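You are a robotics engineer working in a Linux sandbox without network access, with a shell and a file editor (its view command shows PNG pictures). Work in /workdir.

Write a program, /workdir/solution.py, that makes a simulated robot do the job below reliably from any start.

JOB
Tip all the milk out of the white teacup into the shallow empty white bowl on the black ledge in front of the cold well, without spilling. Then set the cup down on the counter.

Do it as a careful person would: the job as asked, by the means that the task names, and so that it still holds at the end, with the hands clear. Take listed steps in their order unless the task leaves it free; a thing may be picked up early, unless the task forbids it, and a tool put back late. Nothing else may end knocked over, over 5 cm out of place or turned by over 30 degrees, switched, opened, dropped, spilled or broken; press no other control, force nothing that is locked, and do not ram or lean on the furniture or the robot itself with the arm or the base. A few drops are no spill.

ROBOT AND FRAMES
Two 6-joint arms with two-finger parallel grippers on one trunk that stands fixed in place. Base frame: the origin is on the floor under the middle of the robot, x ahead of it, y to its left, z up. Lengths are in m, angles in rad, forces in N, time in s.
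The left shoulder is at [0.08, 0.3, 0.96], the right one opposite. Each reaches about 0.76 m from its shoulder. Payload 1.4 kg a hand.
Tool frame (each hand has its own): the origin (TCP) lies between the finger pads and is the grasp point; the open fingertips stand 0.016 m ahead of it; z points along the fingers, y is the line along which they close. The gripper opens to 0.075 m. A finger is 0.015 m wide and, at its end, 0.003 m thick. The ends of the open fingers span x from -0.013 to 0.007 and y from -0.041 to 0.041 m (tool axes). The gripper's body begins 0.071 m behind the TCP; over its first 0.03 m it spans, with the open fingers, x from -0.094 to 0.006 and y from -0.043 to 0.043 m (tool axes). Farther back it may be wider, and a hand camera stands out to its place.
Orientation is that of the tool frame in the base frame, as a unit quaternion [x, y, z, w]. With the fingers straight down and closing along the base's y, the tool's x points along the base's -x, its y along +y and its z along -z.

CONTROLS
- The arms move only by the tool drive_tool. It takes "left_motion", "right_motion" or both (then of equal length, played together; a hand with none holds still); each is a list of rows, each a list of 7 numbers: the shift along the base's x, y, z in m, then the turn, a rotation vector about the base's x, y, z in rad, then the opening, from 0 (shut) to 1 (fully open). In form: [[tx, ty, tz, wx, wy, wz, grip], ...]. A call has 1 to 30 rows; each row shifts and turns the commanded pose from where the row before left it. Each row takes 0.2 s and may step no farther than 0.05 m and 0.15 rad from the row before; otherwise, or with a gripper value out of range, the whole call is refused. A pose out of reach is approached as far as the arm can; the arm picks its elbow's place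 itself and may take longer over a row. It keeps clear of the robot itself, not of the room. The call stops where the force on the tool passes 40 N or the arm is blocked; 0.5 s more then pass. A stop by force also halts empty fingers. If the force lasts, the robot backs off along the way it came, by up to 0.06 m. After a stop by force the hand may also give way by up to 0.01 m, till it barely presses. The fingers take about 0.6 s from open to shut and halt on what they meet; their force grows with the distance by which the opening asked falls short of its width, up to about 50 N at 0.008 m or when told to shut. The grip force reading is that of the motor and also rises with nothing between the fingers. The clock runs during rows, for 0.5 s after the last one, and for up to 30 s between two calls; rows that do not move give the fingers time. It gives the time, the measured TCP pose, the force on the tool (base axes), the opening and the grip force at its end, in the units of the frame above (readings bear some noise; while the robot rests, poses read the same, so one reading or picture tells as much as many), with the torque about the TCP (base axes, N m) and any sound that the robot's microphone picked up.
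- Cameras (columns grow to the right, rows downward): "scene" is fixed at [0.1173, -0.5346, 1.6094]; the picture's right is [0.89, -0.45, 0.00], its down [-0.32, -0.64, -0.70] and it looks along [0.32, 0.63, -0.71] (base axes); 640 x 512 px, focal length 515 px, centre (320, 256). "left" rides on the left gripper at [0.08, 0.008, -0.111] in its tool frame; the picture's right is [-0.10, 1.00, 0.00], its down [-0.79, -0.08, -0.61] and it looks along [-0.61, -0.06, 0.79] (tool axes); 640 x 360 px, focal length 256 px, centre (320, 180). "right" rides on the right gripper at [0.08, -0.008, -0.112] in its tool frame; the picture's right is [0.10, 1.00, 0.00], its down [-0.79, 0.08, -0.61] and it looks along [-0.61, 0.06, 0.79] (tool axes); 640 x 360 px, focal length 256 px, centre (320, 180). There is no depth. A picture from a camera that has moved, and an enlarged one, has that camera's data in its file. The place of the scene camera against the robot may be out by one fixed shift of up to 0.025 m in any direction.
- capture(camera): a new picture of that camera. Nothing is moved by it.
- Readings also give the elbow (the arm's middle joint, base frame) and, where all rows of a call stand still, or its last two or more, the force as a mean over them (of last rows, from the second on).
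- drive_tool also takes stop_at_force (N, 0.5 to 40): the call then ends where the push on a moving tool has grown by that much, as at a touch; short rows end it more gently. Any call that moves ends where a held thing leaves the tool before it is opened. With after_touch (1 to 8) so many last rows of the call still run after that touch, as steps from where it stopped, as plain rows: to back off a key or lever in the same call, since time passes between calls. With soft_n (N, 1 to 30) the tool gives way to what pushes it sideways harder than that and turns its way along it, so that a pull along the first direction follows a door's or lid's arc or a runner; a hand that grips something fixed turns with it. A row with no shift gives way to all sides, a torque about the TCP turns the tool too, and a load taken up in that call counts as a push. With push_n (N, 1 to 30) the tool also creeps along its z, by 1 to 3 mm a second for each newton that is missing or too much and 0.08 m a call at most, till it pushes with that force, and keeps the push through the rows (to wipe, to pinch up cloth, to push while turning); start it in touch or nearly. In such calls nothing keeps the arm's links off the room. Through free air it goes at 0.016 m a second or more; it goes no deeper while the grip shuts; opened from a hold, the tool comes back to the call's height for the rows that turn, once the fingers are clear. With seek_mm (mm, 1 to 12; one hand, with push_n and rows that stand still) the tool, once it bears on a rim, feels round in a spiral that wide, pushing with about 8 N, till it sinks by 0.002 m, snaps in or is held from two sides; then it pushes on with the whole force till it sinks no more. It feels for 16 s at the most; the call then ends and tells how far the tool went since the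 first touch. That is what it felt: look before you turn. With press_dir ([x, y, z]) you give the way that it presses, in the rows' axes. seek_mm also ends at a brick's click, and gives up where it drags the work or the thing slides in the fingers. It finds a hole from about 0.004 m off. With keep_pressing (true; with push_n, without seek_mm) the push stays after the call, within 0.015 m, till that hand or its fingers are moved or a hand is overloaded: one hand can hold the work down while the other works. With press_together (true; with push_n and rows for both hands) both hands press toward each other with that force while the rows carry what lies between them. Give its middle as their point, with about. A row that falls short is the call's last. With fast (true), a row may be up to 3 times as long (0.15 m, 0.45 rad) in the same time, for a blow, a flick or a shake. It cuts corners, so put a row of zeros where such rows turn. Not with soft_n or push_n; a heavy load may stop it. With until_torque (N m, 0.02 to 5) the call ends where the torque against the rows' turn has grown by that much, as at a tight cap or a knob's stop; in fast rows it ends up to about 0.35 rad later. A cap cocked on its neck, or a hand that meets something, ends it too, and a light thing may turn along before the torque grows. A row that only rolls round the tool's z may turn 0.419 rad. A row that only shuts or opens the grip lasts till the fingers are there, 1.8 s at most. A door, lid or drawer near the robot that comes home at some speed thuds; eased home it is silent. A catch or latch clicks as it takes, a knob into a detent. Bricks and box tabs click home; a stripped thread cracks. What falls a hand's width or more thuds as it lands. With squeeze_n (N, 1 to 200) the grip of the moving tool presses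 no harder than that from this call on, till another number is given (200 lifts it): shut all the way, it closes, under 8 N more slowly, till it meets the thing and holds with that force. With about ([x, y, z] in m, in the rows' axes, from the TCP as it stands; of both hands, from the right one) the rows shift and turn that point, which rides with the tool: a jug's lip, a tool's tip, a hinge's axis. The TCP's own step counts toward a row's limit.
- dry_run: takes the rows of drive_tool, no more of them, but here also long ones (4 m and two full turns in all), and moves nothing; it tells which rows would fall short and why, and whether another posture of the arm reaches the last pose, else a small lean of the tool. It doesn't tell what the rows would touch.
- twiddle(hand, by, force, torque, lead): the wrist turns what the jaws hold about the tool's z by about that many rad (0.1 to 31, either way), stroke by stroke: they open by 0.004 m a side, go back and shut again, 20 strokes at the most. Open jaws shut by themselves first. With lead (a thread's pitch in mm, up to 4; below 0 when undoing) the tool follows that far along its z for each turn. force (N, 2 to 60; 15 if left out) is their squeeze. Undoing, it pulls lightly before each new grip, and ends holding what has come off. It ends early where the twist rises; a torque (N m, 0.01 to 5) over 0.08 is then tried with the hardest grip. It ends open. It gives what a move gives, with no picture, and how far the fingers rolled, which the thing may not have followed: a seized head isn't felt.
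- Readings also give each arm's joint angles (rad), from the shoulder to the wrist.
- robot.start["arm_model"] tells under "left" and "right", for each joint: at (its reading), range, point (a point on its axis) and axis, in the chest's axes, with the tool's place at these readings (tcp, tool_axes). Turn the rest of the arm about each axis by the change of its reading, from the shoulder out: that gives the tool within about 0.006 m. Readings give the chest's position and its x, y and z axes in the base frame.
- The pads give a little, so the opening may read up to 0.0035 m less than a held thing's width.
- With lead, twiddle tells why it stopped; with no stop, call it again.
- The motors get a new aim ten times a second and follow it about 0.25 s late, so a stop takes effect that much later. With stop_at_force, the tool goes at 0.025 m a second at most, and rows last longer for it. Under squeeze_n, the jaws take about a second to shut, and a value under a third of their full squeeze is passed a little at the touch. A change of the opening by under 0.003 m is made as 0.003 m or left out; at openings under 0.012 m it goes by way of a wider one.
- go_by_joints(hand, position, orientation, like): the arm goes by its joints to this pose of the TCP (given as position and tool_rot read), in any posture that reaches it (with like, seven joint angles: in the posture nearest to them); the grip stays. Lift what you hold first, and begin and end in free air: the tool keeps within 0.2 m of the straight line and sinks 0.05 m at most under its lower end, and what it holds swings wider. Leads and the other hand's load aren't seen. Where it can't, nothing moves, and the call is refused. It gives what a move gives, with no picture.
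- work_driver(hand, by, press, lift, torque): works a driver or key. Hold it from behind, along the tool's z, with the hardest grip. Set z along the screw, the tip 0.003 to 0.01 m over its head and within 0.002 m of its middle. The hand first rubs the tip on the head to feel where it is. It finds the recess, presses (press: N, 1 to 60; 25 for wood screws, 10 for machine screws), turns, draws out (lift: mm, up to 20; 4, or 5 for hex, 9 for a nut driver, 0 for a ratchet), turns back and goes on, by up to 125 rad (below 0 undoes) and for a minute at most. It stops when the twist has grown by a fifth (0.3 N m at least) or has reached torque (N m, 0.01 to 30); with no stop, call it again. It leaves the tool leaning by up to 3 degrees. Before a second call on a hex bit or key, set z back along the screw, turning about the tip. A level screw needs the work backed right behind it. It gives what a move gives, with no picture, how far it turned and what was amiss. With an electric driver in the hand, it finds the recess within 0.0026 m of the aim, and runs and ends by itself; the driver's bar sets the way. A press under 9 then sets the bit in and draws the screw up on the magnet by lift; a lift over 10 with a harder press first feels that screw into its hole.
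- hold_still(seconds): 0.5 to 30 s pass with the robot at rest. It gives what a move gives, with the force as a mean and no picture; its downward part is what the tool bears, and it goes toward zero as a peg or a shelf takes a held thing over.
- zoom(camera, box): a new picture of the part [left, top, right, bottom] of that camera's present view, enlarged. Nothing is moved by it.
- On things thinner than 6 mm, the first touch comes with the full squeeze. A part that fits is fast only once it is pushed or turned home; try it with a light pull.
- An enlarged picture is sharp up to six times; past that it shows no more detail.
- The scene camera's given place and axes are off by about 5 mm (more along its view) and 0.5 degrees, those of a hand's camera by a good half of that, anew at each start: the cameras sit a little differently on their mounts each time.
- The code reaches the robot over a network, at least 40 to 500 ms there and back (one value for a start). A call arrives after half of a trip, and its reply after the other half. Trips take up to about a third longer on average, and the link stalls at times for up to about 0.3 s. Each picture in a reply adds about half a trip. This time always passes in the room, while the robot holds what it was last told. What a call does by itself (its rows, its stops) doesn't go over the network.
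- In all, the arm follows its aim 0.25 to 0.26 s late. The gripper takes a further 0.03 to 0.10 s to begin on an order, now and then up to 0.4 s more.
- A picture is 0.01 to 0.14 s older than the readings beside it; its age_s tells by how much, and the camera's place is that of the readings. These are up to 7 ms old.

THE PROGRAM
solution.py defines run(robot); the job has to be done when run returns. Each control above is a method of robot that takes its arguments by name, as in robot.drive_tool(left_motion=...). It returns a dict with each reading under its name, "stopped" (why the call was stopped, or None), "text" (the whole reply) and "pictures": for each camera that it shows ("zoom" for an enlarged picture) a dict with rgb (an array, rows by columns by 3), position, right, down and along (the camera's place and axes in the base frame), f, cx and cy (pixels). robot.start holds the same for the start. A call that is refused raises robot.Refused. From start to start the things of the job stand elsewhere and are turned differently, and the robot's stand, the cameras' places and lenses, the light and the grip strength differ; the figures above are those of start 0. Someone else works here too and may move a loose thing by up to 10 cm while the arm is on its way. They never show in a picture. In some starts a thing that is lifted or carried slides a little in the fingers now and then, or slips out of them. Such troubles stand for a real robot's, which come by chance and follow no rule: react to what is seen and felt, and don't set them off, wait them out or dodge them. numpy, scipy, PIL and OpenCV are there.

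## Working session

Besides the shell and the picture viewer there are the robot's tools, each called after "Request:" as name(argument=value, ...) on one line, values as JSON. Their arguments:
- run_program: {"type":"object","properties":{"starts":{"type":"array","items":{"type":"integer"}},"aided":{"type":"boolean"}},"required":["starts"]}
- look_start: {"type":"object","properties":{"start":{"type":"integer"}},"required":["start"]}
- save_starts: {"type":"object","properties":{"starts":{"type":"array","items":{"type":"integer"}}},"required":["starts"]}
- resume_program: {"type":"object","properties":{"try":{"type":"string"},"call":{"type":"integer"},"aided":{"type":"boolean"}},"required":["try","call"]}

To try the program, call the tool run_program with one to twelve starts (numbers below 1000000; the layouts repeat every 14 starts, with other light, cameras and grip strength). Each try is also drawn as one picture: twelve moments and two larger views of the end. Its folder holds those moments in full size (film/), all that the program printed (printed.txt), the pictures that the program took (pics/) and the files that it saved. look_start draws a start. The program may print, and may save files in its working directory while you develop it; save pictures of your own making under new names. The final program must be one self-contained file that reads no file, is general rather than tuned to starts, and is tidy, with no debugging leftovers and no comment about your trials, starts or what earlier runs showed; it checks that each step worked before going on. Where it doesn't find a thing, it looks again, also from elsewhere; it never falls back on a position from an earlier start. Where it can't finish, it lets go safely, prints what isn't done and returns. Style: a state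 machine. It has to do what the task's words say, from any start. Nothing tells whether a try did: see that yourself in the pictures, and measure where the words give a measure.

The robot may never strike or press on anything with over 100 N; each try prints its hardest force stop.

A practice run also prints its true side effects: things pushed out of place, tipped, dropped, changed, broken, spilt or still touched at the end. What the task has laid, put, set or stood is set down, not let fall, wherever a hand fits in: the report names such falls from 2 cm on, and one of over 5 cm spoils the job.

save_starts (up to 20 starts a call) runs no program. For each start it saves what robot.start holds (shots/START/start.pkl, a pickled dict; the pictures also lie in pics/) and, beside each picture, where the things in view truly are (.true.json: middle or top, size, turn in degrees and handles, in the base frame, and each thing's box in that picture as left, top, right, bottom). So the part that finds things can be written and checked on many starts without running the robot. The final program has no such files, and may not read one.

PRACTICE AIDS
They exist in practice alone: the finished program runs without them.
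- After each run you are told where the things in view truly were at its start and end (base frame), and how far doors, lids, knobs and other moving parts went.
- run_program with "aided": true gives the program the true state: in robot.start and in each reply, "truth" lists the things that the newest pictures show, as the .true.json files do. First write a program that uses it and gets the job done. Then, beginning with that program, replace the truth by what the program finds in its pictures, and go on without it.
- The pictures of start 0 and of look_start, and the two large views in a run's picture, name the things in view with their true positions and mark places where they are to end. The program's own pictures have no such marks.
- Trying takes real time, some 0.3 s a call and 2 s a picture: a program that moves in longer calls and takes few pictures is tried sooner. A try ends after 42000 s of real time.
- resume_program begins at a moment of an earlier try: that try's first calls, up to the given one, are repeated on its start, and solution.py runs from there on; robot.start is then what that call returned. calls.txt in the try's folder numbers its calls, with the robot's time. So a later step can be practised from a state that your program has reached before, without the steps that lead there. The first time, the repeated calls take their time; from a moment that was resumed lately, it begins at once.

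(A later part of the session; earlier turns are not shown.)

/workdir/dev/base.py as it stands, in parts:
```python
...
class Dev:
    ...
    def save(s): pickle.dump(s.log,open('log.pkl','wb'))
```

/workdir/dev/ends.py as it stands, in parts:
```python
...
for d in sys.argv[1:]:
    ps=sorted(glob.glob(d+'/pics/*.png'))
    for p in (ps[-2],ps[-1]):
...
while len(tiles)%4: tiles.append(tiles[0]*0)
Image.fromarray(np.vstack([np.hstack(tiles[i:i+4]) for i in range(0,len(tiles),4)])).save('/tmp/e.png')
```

Request:
run_program(starts=[75,76,77,78,79,80,81,82,83,84])

```text
start 75: the program ran to its end; ended at 103 s after 67 calls; force stops 0; side effects: none; picture: runs/028_start75/film.png
truly, at the start (base frame, m): teacup middle [0.556, -0.091, 0.937], turned 139.0 degrees; spare bowl middle [0.533, 0.109, 0.931], turned 19.0 degrees; cold well thermostat middle [0.347, 0.26, 0.796], turned to -25.0 degrees (shut -75.0, open 75.0); fridge thermostat middle [0.405, -0.256, 0.796], turned to -25.0 degrees (shut -75.0, open 75.0); cooling switch middle [0.345, 0.346, 0.799], turned to 10.0 degrees (shut -10.0, open 10.0); fridge switch middle [0.403, -0.171, 0.799], turned to 10.0 degrees (shut -10.0, open 10.0); canopy light switch middle [0.336, 0.42, 0.799], turned to 10.0 degrees (shut -10.0, open 10.0); serving fork middle [0.7, 0.266, 0.79], turned -100.0 degrees; butter portion middle [0.71, 0.132, 0.806], turned 91.0 degrees; butter portion middle [0.728, 0.156, 0.819], turned 116.0 degrees; butter portion middle [0.711, 0.104, 0.796], turned 51.0 degrees
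truly, at the end (base frame, m): teacup middle [0.554, -0.088, 0.937], turned 138.0 degrees; spare bowl middle [0.533, 0.109, 0.931], turned 19.0 degrees; serving fork middle [0.7, 0.266, 0.79], turned -100.0 degrees
truly, parts that move: cold well thermostat turns from -75 (shut) to 75 (open) degrees: -25 at the start, -25 to -25 on the way, -25 at the end; fridge thermostat turns from -75 (shut) to 75 (open) degrees: -25 at the start, -25 to -25 on the way, -25 at the end; cooling switch turns from -10 (shut) to 10 (open) degrees: 10 at the start, 10 to 10 on the way, 10 at the end; fridge switch turns from -10 (shut) to 10 (open) degrees: 10 at the start, 10 to 10 on the way, 10 at the end; canopy light switch turns from -10 (shut) to 10 (open) degrees: 10 at the start, 10 to 10 on the way, 10 at the end
Done: the milk is in the bowl, the cup is set down.

start 76: the program ran to its end; ended at 97 s after 61 calls; force stops 0; side effects: none; picture: runs/028_start76/film.png
truly, at the start (base frame, m): teacup middle [0.47, -0.205, 0.929], turned 173.0 degrees; spare bowl middle [0.541, -0.052, 0.922], turned 123.0 degrees; fridge switch middle [0.349, -0.26, 0.79], turned to 10.0 degrees (shut -10.0, open 10.0); fridge thermostat middle [0.331, -0.344, 0.788], turned to -25.0 degrees (shut -75.0, open 75.0); cooling switch middle [0.412, 0.256, 0.79], turned to 10.0 degrees (shut -10.0, open 10.0); canopy light switch middle [0.421, 0.33, 0.79], turned to 10.0 degrees (shut -10.0, open 10.0); cold well thermostat middle [0.394, 0.172, 0.788], turned to -25.0 degrees (shut -75.0, open 75.0); foil lid middle [0.682, -0.242, 0.825], its own corners [[0.654, -0.242, 0.827], [0.688, -0.271, 0.834], [0.711, -0.241, 0.823], [0.677, -0.214, 0.817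]], 100% lying open; cream cheese bowl middle [0.727, -0.219, 0.789], turned -97.0 degrees
truly, at the end (base frame, m): teacup middle [0.471, -0.206, 0.929], turned 176.0 degrees; spare bowl middle [0.541, -0.052, 0.922], turned 123.0 degrees; fridge switch middle [0.349, -0.26, 0.79], turned to 10.0 degrees (shut -10.0, open 10.0); fridge thermostat middle [0.331, -0.344, 0.788], turned to -25.0 degrees (shut -75.0, open 75.0); foil lid middle [0.682, -0.242, 0.825], its own corners [[0.654, -0.242, 0.827], [0.688, -0.271, 0.834], [0.711, -0.241, 0.823], [0.677, -0.214, 0.817]], 100% lying open; foil lid middle [0.744, -0.221, 0.823], its own corners [[0.751, -0.193, 0.822], [0.727, -0.222, 0.798], [0.737, -0.249, 0.825], [0.76, -0.22, 0.847]], 69% lying open
truly, parts that move: fridge switch turns from -10 (shut) to 10 (open) degrees: 10 at the start, 10 to 10 on the way, 10 at the end; fridge thermostat turns from -75 (shut) to 75 (open) degrees: -25 at the start, -25 to -25 on the way, -25 at the end; cooling switch turns from -10 (shut) to 10 (open) degrees: 10 at the start, 10 to 10 on the way, 10 at the end; canopy light switch turns from -10 (shut) to 10 (open) degrees: 10 at the start, 10 to 10 on the way, 10 at the end; cold well thermostat turns from -75 (shut) to 75 (open) degrees: -25 at the start, -25 to -25 on the way, -25 at the end
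Done: the milk is in the bowl, the cup is set down.

start 77: the program ran to its end; ended at 110 s after 68 calls; force stops 0; side effects: none; picture: runs/028_start77/film.png
truly, at the start (base frame, m): teacup middle [0.56, -0.025, 0.932], turned -37.0 degrees; spare bowl middle [0.527, 0.16, 0.926], turned -170.0 degrees; cold well thermostat middle [0.411, 0.315, 0.791], turned to -25.0 degrees (shut -75.0, open 75.0); cooling switch middle [0.415, 0.4, 0.794], turned to 10.0 degrees (shut -10.0, open 10.0); canopy light switch middle [0.413, 0.475, 0.794], turned to 10.0 degrees (shut -10.0, open 10.0); fridge switch middle [0.435, -0.119, 0.794], turned to 10.0 degrees (shut -10.0, open 10.0)
truly, at the end (base frame, m): teacup middle [0.557, -0.023, 0.932], turned -27.0 degrees; spare bowl middle [0.527, 0.16, 0.926], turned -170.0 degrees
truly, parts that move: cold well thermostat turns from -75 (shut) to 75 (open) degrees: -25 at the start, -25 to -25 on the way, -25 at the end; cooling switch turns from -10 (shut) to 10 (open) degrees: 10 at the start, 10 to 10 on the way, 10 at the end; canopy light switch turns from -10 (shut) to 10 (open) degrees: 10 at the start, 10 to 10 on the way, 10 at the end; fridge switch turns from -10 (shut) to 10 (open) degrees: 10 at the start, 10 to 10 on the way, 10 at the end
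Done: the milk is in the bowl, the cup is set down.

start 78: the program ran to its end; ended at 81 s after 61 calls; force stops 0; side effects: none; picture: runs/028_start78/film.png
truly, at the start (base frame, m): teacup middle [0.588, -0.083, 0.923], turned 3.0 degrees; spare bowl middle [0.56, 0.084, 0.916], turned 135.0 degrees; cold well thermostat middle [0.382, 0.275, 0.782], turned to -25.0 degrees (shut -75.0, open 75.0); fridge thermostat middle [0.374, -0.245, 0.782], turned to -25.0 degrees (shut -75.0, open 75.0); cooling switch middle [0.39, 0.36, 0.784], turned to 10.0 degrees (shut -10.0, open 10.0); fridge switch middle [0.383, -0.16, 0.784], turned to 10.0 degrees (shut -10.0, open 10.0); canopy light switch middle [0.391, 0.435, 0.784], turned to 10.0 degrees (shut -10.0, open 10.0); serving fork middle [0.733, 0.236, 0.775], turned -107.0 degrees
truly, at the end (base frame, m): teacup middle [0.588, -0.086, 0.923], turned 5.0 degrees; spare bowl middle [0.56, 0.084, 0.916], turned 135.0 degrees; cold well thermostat middle [0.382, 0.275, 0.782], turned to -25.0 degrees (shut -75.0, open 75.0); cooling switch middle [0.39, 0.36, 0.784], turned to 10.0 degrees (shut -10.0, open 10.0); canopy light switch middle [0.391, 0.435, 0.784], turned to 10.0 degrees (shut -10.0, open 10.0)
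truly, parts that move: cold well thermostat turns from -75 (shut) to 75 (open) degrees: -25 at the start, -25 to -25 on the way, -25 at the end; fridge thermostat turns from -75 (shut) to 75 (open) degrees: -25 at the start, -25 to -25 on the way, -25 at the end; cooling switch turns from -10 (shut) to 10 (open) degrees: 10 at the start, 10 to 10 on the way, 10 at the end; fridge switch turns from -10 (shut) to 10 (open) degrees: 10 at the start, 10 to 10 on the way, 10 at the end; canopy light switch turns from -10 (shut) to 10 (open) degrees: 10 at the start, 10 to 10 on the way, 10 at the end
Done: the milk is in the bowl, the cup is set down.

start 79: the program ran to its end; ended at 93 s after 61 calls; force stops 0; side effects: none; picture: runs/028_start79/film.png
truly, at the start (base frame, m): teacup middle [0.459, -0.131, 0.934], turned 149.0 degrees; spare bowl middle [0.434, 0.056, 0.927], turned 107.0 degrees; fridge thermostat middle [0.349, -0.304, 0.793], turned to -25.0 degrees (shut -75.0, open 75.0); cooling switch middle [0.369, 0.301, 0.795], turned to 10.0 degrees (shut -10.0, open 10.0); fridge switch middle [0.358, -0.219, 0.795], turned to 10.0 degrees (shut -10.0, open 10.0); canopy light switch middle [0.371, 0.376, 0.795], turned to 10.0 degrees (shut -10.0, open 10.0); cold well thermostat middle [0.36, 0.216, 0.793], turned to -25.0 degrees (shut -75.0, open 75.0); foil lid middle [0.688, -0.166, 0.83], its own corners [[0.66, -0.17, 0.832], [0.697, -0.195, 0.839], [0.717, -0.163, 0.828], [0.68, -0.14, 0.822]], 100% lying open; foil lid middle [0.718, -0.164, 0.831], its own corners [[0.707, -0.179, 0.853], [0.731, -0.142, 0.847], [0.729, -0.15, 0.809], [0.705, -0.185, 0.816]], 21% lying open; cream cheese portion middle [0.725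, -0.169, 0.831], turned 56.0 degrees; foil lid middle [0.709, -0.124, 0.834], its own corners [[0.684, -0.125, 0.819], [0.699, -0.142, 0.858], [0.733, -0.124, 0.849], [0.717, -0.108, 0.812]], 64% lying open; foil lid middle [0.738, -0.187, 0.824], its own corners [[0.717, -0.172, 0.811], [0.72, -0.208, 0.838], [0.759, -0.202, 0.837], [0.754, -0.167, 0.812]], 98% lying open
truly, at the end (base frame, m): teacup middle [0.462, -0.131, 0.934], turned 146.0 degrees; spare bowl middle [0.434, 0.056, 0.927], turned 107.0 degrees; fridge thermostat middle [0.349, -0.304, 0.793], turned to -25.0 degrees (shut -75.0, open 75.0); cooling switch middle [0.369, 0.301, 0.795], turned to 10.0 degrees (shut -10.0, open 10.0); fridge switch middle [0.358, -0.219, 0.795], turned to 10.0 degrees (shut -10.0, open 10.0); canopy light switch middle [0.371, 0.376, 0.795], turned to 10.0 degrees (shut -10.0, open 10.0); foil lid middle [0.688, -0.166, 0.83], its own corners [[0.66, -0.17, 0.832], [0.697, -0.195, 0.839], [0.717, -0.163, 0.828], [0.68, -0.14, 0.822]], 100% lying open; foil lid middle [0.718, -0.164, 0.831], its own corners [[0.707, -0.179, 0.853], [0.731, -0.142, 0.847], [0.729, -0.15, 0.809], [0.705, -0.185, 0.816]], 21% lying open; cream cheese portion middle [0.725, -0.169, 0.831], turned 56.0 degrees; foil lid middle [0.709, -0.124, 0.834], its own corners [[0.684, -0.125, 0.819], [0.699, -0.142, 0.858], [0.733, -0.124, 0.849], [0.717, -0.108, 0.812]], 64% lying open; foil lid middle [0.738, -0.187, 0.824], its own corners [[0.717, -0.172, 0.811], [0.72, -0.208, 0.838], [0.759, -0.202, 0.837], [0.754, -0.167, 0.812]], 98% lying open
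truly, parts that move: fridge thermostat turns from -75 (shut) to 75 (open) degrees: -25 at the start, -25 to -25 on the way, -25 at the end; cooling switch turns from -10 (shut) to 10 (open) degrees: 10 at the start, 10 to 10 on the way, 10 at the end; fridge switch turns from -10 (shut) to 10 (open) degrees: 10 at the start, 10 to 10 on the way, 10 at the end; canopy light switch turns from -10 (shut) to 10 (open) degrees: 10 at the start, 10 to 10 on the way, 10 at the end; cold well thermostat turns from -75 (shut) to 75 (open) degrees: -25 at the start, -25 to -25 on the way, -25 at the end
Done: the milk is in the bowl, the cup is set down.

start 80: the program ran to its end; ended at 104 s after 63 calls; force stops 0; side effects: none; picture: runs/028_start80/film.png
truly, at the start (base frame, m): teacup middle [0.596, -0.066, 0.928], turned 78.0 degrees; spare bowl middle [0.636, 0.107, 0.922], turned 104.0 degrees; fridge thermostat middle [0.443, -0.256, 0.787], turned to -25.0 degrees (shut -75.0, open 75.0); cold well thermostat middle [0.427, 0.264, 0.787], turned to -25.0 degrees (shut -75.0, open 75.0); cooling switch middle [0.432, 0.349, 0.79], turned to 10.0 degrees (shut -10.0, open 10.0); fridge switch middle [0.448, -0.17, 0.79], turned to 10.0 degrees (shut -10.0, open 10.0); canopy light switch middle [0.429, 0.424, 0.79], turned to 10.0 degrees (shut -10.0, open 10.0); foil lid middle [0.775, -0.101, 0.824], its own corners [[0.746, -0.106, 0.826], [0.785, -0.129, 0.833], [0.803, -0.096, 0.823], [0.765, -0.075, 0.816]], 100% lying open
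truly, at the end (base frame, m): teacup middle [0.599, -0.07, 0.928], turned 67.0 degrees; spare bowl middle [0.636, 0.107, 0.922], turned 104.0 degrees; cooling switch middle [0.432, 0.349, 0.79], turned to 10.0 degrees (shut -10.0, open 10.0); cold well thermostat middle [0.427, 0.264, 0.787], turned to -25.0 degrees (shut -75.0, open 75.0); fridge thermostat middle [0.443, -0.256, 0.787], turned to -25.0 degrees (shut -75.0, open 75.0); canopy light switch middle [0.429, 0.424, 0.79], turned to 10.0 degrees (shut -10.0, open 10.0); fridge switch middle [0.448, -0.17, 0.79], turned to 10.0 degrees (shut -10.0, open 10.0)
truly, parts that move: fridge thermostat turns from -75 (shut) to 75 (open) degrees: -25 at the start, -25 to -25 on the way, -25 at the end; cold well thermostat turns from -75 (shut) to 75 (open) degrees: -25 at the start, -25 to -25 on the way, -25 at the end; cooling switch turns from -10 (shut) to 10 (open) degrees: 10 at the start, 10 to 10 on the way, 10 at the end; fridge switch turns from -10 (shut) to 10 (open) degrees: 10 at the start, 10 to 10 on the way, 10 at the end; canopy light switch turns from -10 (shut) to 10 (open) degrees: 10 at the start, 10 to 10 on the way, 10 at the end
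Done: the milk is in the bowl, the cup is set down.

start 81: the program ran to its end; ended at 96 s after 63 calls; force stops 0; side effects: none; picture: runs/028_start81/film.png
truly, at the start (base frame, m): teacup middle [0.51, -0.208, 0.933], turned -84.0 degrees; spare bowl middle [0.477, -0.013, 0.926], turned -66.0 degrees; fridge thermostat middle [0.358, -0.327, 0.792], turned to -25.0 degrees (shut -75.0, open 75.0); fridge switch middle [0.373, -0.243, 0.794], turned to 10.0 degrees (shut -10.0, open 10.0); cooling switch middle [0.425, 0.274, 0.794], turned to 10.0 degrees (shut -10.0, open 10.0); canopy light switch middle [0.432, 0.349, 0.794], turned to 10.0 degrees (shut -10.0, open 10.0); foil lid middle [0.707, -0.217, 0.829], its own corners [[0.678, -0.218, 0.831], [0.713, -0.246, 0.838], [0.735, -0.216, 0.827], [0.7, -0.19, 0.821]], 100% lying open; foil lid middle [0.736, -0.217, 0.83], its own corners [[0.724, -0.231, 0.852], [0.752, -0.196, 0.846], [0.749, -0.203, 0.808], [0.722, -0.237, 0.815]], 21% lying open; foil lid middle [0.73, -0.177, 0.833], its own corners [[0.706, -0.175, 0.818], [0.72, -0.193, 0.857], [0.755, -0.178, 0.848], [0.74, -0.161, 0.811]], 64% lying open
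truly, at the end (base frame, m): teacup middle [0.504, -0.208, 0.933], turned -84.0 degrees; spare bowl middle [0.479, -0.014, 0.926], turned -63.0 degrees; fridge switch middle [0.373, -0.243, 0.794], turned to 10.0 degrees (shut -10.0, open 10.0); fridge thermostat middle [0.358, -0.327, 0.792], turned to -25.0 degrees (shut -75.0, open 75.0); cooling switch middle [0.425, 0.274, 0.794], turned to 10.0 degrees (shut -10.0, open 10.0); canopy light switch middle [0.432, 0.349, 0.794], turned to 10.0 degrees (shut -10.0, open 10.0); cold well thermostat middle [0.409, 0.19, 0.792], turned to -25.0 degrees (shut -75.0, open 75.0); foil lid middle [0.707, -0.217, 0.829], its own corners [[0.678, -0.218, 0.831], [0.713, -0.246, 0.838], [0.735, -0.216, 0.827], [0.7, -0.19, 0.821]], 100% lying open; foil lid middle [0.736, -0.217, 0.83], its own corners [[0.724, -0.231, 0.852], [0.752, -0.196, 0.846], [0.749, -0.203, 0.808], [0.722, -0.237, 0.815]], 21% lying open; foil lid middle [0.73, -0.177, 0.833], its own corners [[0.706, -0.175, 0.818], [0.72, -0.193, 0.857], [0.755, -0.178, 0.848], [0.74, -0.161, 0.811]], 64% lying open; side plate middle [0.595, 0.659, 0.942], turned -101.0 degrees; foil lid middle [0.754, -0.241, 0.823], its own corners [[0.735, -0.225, 0.81], [0.735, -0.262, 0.837], [0.774, -0.258, 0.836], [0.772, -0.223, 0.811]], 98% lying open; foil lid middle [0.732, -0.147, 0.827], its own corners [[0.714, -0.126, 0.82], [0.715, -0.171, 0.818], [0.751, -0.168, 0.834], [0.748, -0.124, 0.836]], 100% lying open
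truly, parts that move: fridge thermostat turns from -75 (shut) to 75 (open) degrees: -25 at the start, -25 to -25 on the way, -25 at the end; fridge switch turns from -10 (shut) to 10 (open) degrees: 10 at the start, 10 to 10 on the way, 10 at the end; cooling switch turns from -10 (shut) to 10 (open) degrees: 10 at the start, 10 to 10 on the way, 10 at the end; canopy light switch turns from -10 (shut) to 10 (open) degrees: 10 at the start, 10 to 10 on the way, 10 at the end; cold well thermostat turns from -75 (shut) to 75 (open) degrees: -25 at the start, -25 to -25 on the way, -25 at the end
Done: the milk is in the bowl, the cup is set down.

start 82: the program ran to its end; ended at 89 s after 61 calls; force stops 0; side effects: none; picture: runs/028_start82/film.png
truly, at the start (base frame, m): teacup middle [0.522, -0.191, 0.937], turned 85.0 degrees; spare bowl middle [0.515, 0.027, 0.931], turned 142.0 degrees; cooling switch middle [0.448, 0.282, 0.798], turned to 10.0 degrees (shut -10.0, open 10.0); fridge thermostat middle [0.373, -0.319, 0.796], turned to -25.0 degrees (shut -75.0, open 75.0); canopy light switch middle [0.457, 0.356, 0.798], turned to 10.0 degrees (shut -10.0, open 10.0); fridge switch middle [0.39, -0.235, 0.798], turned to 10.0 degrees (shut -10.0, open 10.0); cold well thermostat middle [0.431, 0.198, 0.796], turned to -25.0 degrees (shut -75.0, open 75.0); serving fork middle [0.777, 0.125, 0.789], turned -113.0 degrees; side plate middle [0.623, 0.664, 0.916], turned -114.0 degrees; side plate middle [0.624, 0.665, 0.922], turned -100.0 degrees; side plate middle [0.624, 0.665, 0.928], turned -94.0 degrees; side plate middle [0.623, 0.664, 0.934], turned -95.0 degrees; foil lid middle [0.723, -0.213, 0.833], its own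 corners [[0.695, -0.214, 0.835], [0.729, -0.242, 0.842], [0.752, -0.212, 0.831], [0.717, -0.186, 0.825]], 100% lying open; side plate middle [0.623, 0.665, 0.94], turned -106.0 degrees; cream cheese portion middle [0.723, -0.215, 0.825], turned -37.0 degrees; side plate middle [0.623, 0.664, 0.947], turned -101.0 degrees
truly, at the end (base frame, m): teacup middle [0.524, -0.192, 0.937], turned 80.0 degrees; spare bowl middle [0.515, 0.027, 0.931], turned 142.0 degrees; cooling switch middle [0.448, 0.282, 0.798], turned to 10.0 degrees (shut -10.0, open 10.0); canopy light switch middle [0.457, 0.356, 0.798], turned to 10.0 degrees (shut -10.0, open 10.0); cold well thermostat middle [0.431, 0.198, 0.796], turned to -25.0 degrees (shut -75.0, open 75.0); fridge thermostat middle [0.373, -0.319, 0.796], turned to -25.0 degrees (shut -75.0, open 75.0); foil lid middle [0.723, -0.213, 0.833], its own corners [[0.695, -0.214, 0.835], [0.729, -0.242, 0.842], [0.752, -0.212, 0.831], [0.717, -0.186, 0.825]], 100% lying open; cream cheese portion middle [0.723, -0.215, 0.825], turned -37.0 degrees; side plate middle [0.623, 0.664, 0.947], turned -101.0 degrees; side plate middle [0.623, 0.665, 0.94], turned -106.0 degrees; side plate middle [0.623, 0.664, 0.934], turned -95.0 degrees; foil lid middle [0.753, -0.214, 0.834], its own corners [[0.741, -0.228, 0.856], [0.768, -0.192, 0.85], [0.766, -0.2, 0.812], [0.738, -0.234, 0.819]], 21% lying open
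truly, parts that move: cooling switch turns from -10 (shut) to 10 (open) degrees: 10 at the start, 10 to 10 on the way, 10 at the end; fridge thermostat turns from -75 (shut) to 75 (open) degrees: -25 at the start, -25 to -25 on the way, -25 at the end; canopy light switch turns from -10 (shut) to 10 (open) degrees: 10 at the start, 10 to 10 on the way, 10 at the end; fridge switch turns from -10 (shut) to 10 (open) degrees: 10 at the start, 10 to 10 on the way, 10 at the end; cold well thermostat turns from -75 (shut) to 75 (open) degrees: -25 at the start, -25 to -25 on the way, -25 at the end
Done: the milk is in the bowl, the cup is set down.

start 83: the program ran to its end; ended at 112 s after 61 calls; force stops 0; side effects: none; picture: runs/028_start83/film.png
truly, at the start (base frame, m): teacup middle [0.611, -0.084, 0.934], turned 2.0 degrees; spare bowl middle [0.596, 0.11, 0.928], turned -168.0 degrees; fridge thermostat middle [0.444, -0.226, 0.793], turned to -25.0 degrees (shut -75.0, open 75.0); cold well thermostat middle [0.425, 0.293, 0.793], turned to -25.0 degrees (shut -75.0, open 75.0); cooling switch middle [0.43, 0.379, 0.796], turned to 10.0 degrees (shut -10.0, open 10.0); fridge switch middle [0.448, -0.141, 0.796], turned to 10.0 degrees (shut -10.0, open 10.0); canopy light switch middle [0.427, 0.453, 0.796], turned to 10.0 degrees (shut -10.0, open 10.0); foil lid middle [0.775, -0.07, 0.831], its own corners [[0.747, -0.075, 0.832], [0.785, -0.098, 0.84], [0.803, -0.065, 0.829], [0.765, -0.044, 0.823]], 100% lying open
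truly, at the end (base frame, m): teacup middle [0.61, -0.085, 0.934], turned 1.0 degrees; spare bowl middle [0.596, 0.11, 0.928], turned -168.0 degrees; cold well thermostat middle [0.425, 0.293, 0.793], turned to -25.0 degrees (shut -75.0, open 75.0); cooling switch middle [0.43, 0.379, 0.796], turned to 10.0 degrees (shut -10.0, open 10.0); fridge thermostat middle [0.444, -0.226, 0.793], turned to -25.0 degrees (shut -75.0, open 75.0); canopy light switch middle [0.427, 0.453, 0.796], turned to 10.0 degrees (shut -10.0, open 10.0); fridge switch middle [0.448, -0.141, 0.796], turned to 10.0 degrees (shut -10.0, open 10.0)
truly, parts that move: fridge thermostat turns from -75 (shut) to 75 (open) degrees: -25 at the start, -25 to -25 on the way, -25 at the end; cold well thermostat turns from -75 (shut) to 75 (open) degrees: -25 at the start, -25 to -25 on the way, -25 at the end; cooling switch turns from -10 (shut) to 10 (open) degrees: 10 at the start, 10 to 10 on the way, 10 at the end; fridge switch turns from -10 (shut) to 10 (open) degrees: 10 at the start, 10 to 10 on the way, 10 at the end; canopy light switch turns from -10 (shut) to 10 (open) degrees: 10 at the start, 10 to 10 on the way, 10 at the end
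Done: the milk is in the bowl, the cup is set down.

start 84: the program ran to its end; ended at 93 s after 66 calls; force stops 0; side effects: none; picture: runs/028_start84/film.png
truly, at the start (base frame, m): teacup middle [0.522, -0.066, 0.922], turned 11.0 degrees; spare bowl middle [0.482, 0.103, 0.915], turned 119.0 degrees; cold well thermostat middle [0.355, 0.309, 0.781], turned to -25.0 degrees (shut -75.0, open 75.0); fridge thermostat middle [0.37, -0.211, 0.781], turned to -25.0 degrees (shut -75.0, open 75.0); cooling switch middle [0.36, 0.394, 0.783], turned to 10.0 degrees (shut -10.0, open 10.0); canopy light switch middle [0.358, 0.469, 0.783], turned to 10.0 degrees (shut -10.0, open 10.0); fridge switch middle [0.375, -0.126, 0.783], turned to 10.0 degrees (shut -10.0, open 10.0); serving fork middle [0.707, 0.285, 0.774], turned -105.0 degrees; butter portion middle [0.706, 0.15, 0.791], turned 86.0 degrees; butter portion middle [0.726, 0.173, 0.804], turned 111.0 degrees; butter portion middle [0.704, 0.122, 0.78], turned 46.0 degrees
truly, at the end (base frame, m): teacup middle [0.519, -0.065, 0.922], turned 8.0 degrees; spare bowl middle [0.482, 0.103, 0.915], turned 119.0 degrees; cold well thermostat middle [0.355, 0.309, 0.781], turned to -25.0 degrees (shut -75.0, open 75.0)
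truly, parts that move: cold well thermostat turns from -75 (shut) to 75 (open) degrees: -25 at the start, -25 to -25 on the way, -25 at the end; fridge thermostat turns from -75 (shut) to 75 (open) degrees: -25 at the start, -25 to -25 on the way, -25 at the end; cooling switch turns from -10 (shut) to 10 (open) degrees: 10 at the start, 10 to 10 on the way, 10 at the end; canopy light switch turns from -10 (shut) to 10 (open) degrees: 10 at the start, 10 to 10 on the way, 10 at the end; fridge switch turns from -10 (shut) to 10 (open) degrees: 10 at the start, 10 to 10 on the way, 10 at the end
Done: the milk is in the bowl, the cup is set down.
```

```bash
cd /workdir; cat > dev/ends2.py <<'E'
import sys,glob,os,numpy as np,cv2
from PIL import Image
tiles=[]
for d in sys.argv[1:]:
    ps=sorted(glob.glob(d+'/pics/*.png'))
    g=lambda p:((np.array(Image.open(p).convert('RGB'))/255.)**0.7*255).astype(np.uint8)
    a=g(ps[-3]); h,w=a.shape[:2]; a=cv2.resize(a[int(.25*h):,int(.25*w):],(320,256))
    b=cv2.resize(g(ps[-2])[::-1,::-1][120:360,160:460],(320,256))
    im=np.hstack([a,b]); cv2.putText(im,d.split('_')[-1],(3,14),0,0.5,(255,255,0),1); tiles.append(im)
while len(tiles)%3: tiles.append(tiles[0]*0)
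Image.fromarray(np.vstack([np.hstack(tiles[i:i+3]) for i in range(0,len(tiles),3)])).save('/tmp/e.png')
E
python3 dev/ends2.py runs/028* runs/027_start{68,69,70,71,74}; cmp solution.py runs/028_start84/solution.py && echo same; grep -n '#' solution.py; grep -n 'print(' solution.py
```

```text
same
23:# ---------------------------------------------------------------- geometry
77:# ---------------------------------------------------------------- vision
403:# ---------------------------------------------------------------- planning
404:# side is 1 for the left arm and -1 for the right. The cup's x axis points to its handle.
405:# A hold is the cup's pose in the tool frame.
415:# The stages of tipping: the cup's tilt, how far its lip stands past the middle of the bowl and aside
416:# toward the arm, and how deep the bowl counts as free under its rim.
535:# ---------------------------------------------------------------- the robot
689:# ---------------------------------------------------------------- the job
745:    # States
953:    # Looks and checks that the states share
722:                print(f"Setback in {state.__name__}: {trouble}.")
743:        print(f"Not done: {'; '.join(faults)}." if faults else "Done: the milk is in the bowl, the cup is set down.")
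761:        print(f"No upright {'cup' if cup is None else 'bowl'} is to be seen from anywhere.")
792:            print("Cup and bowl are not seen standing side by side.")
813:        print("Neither arm reaches both the cup and the bowl.")
```

View /tmp/e.png

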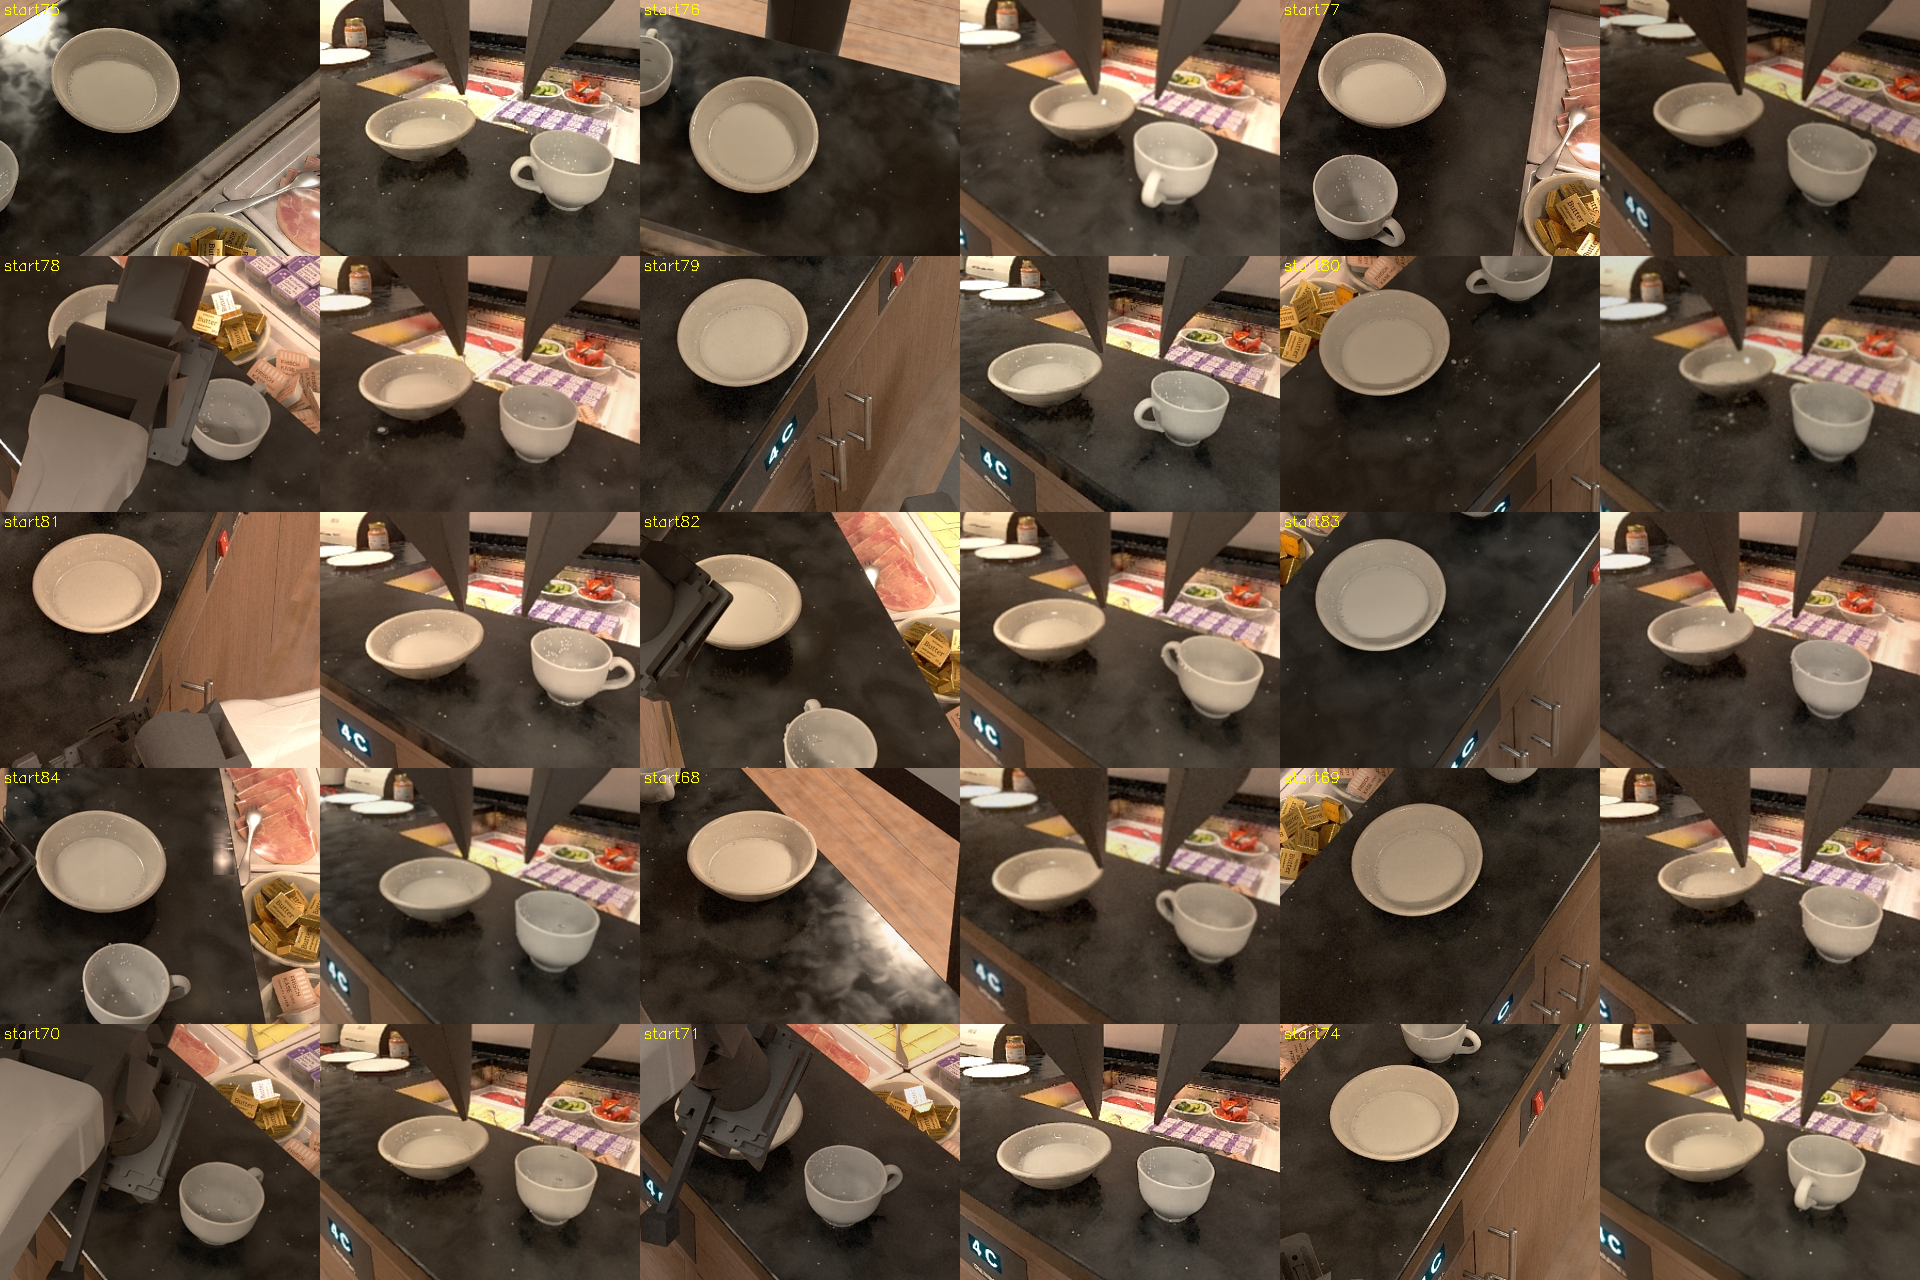

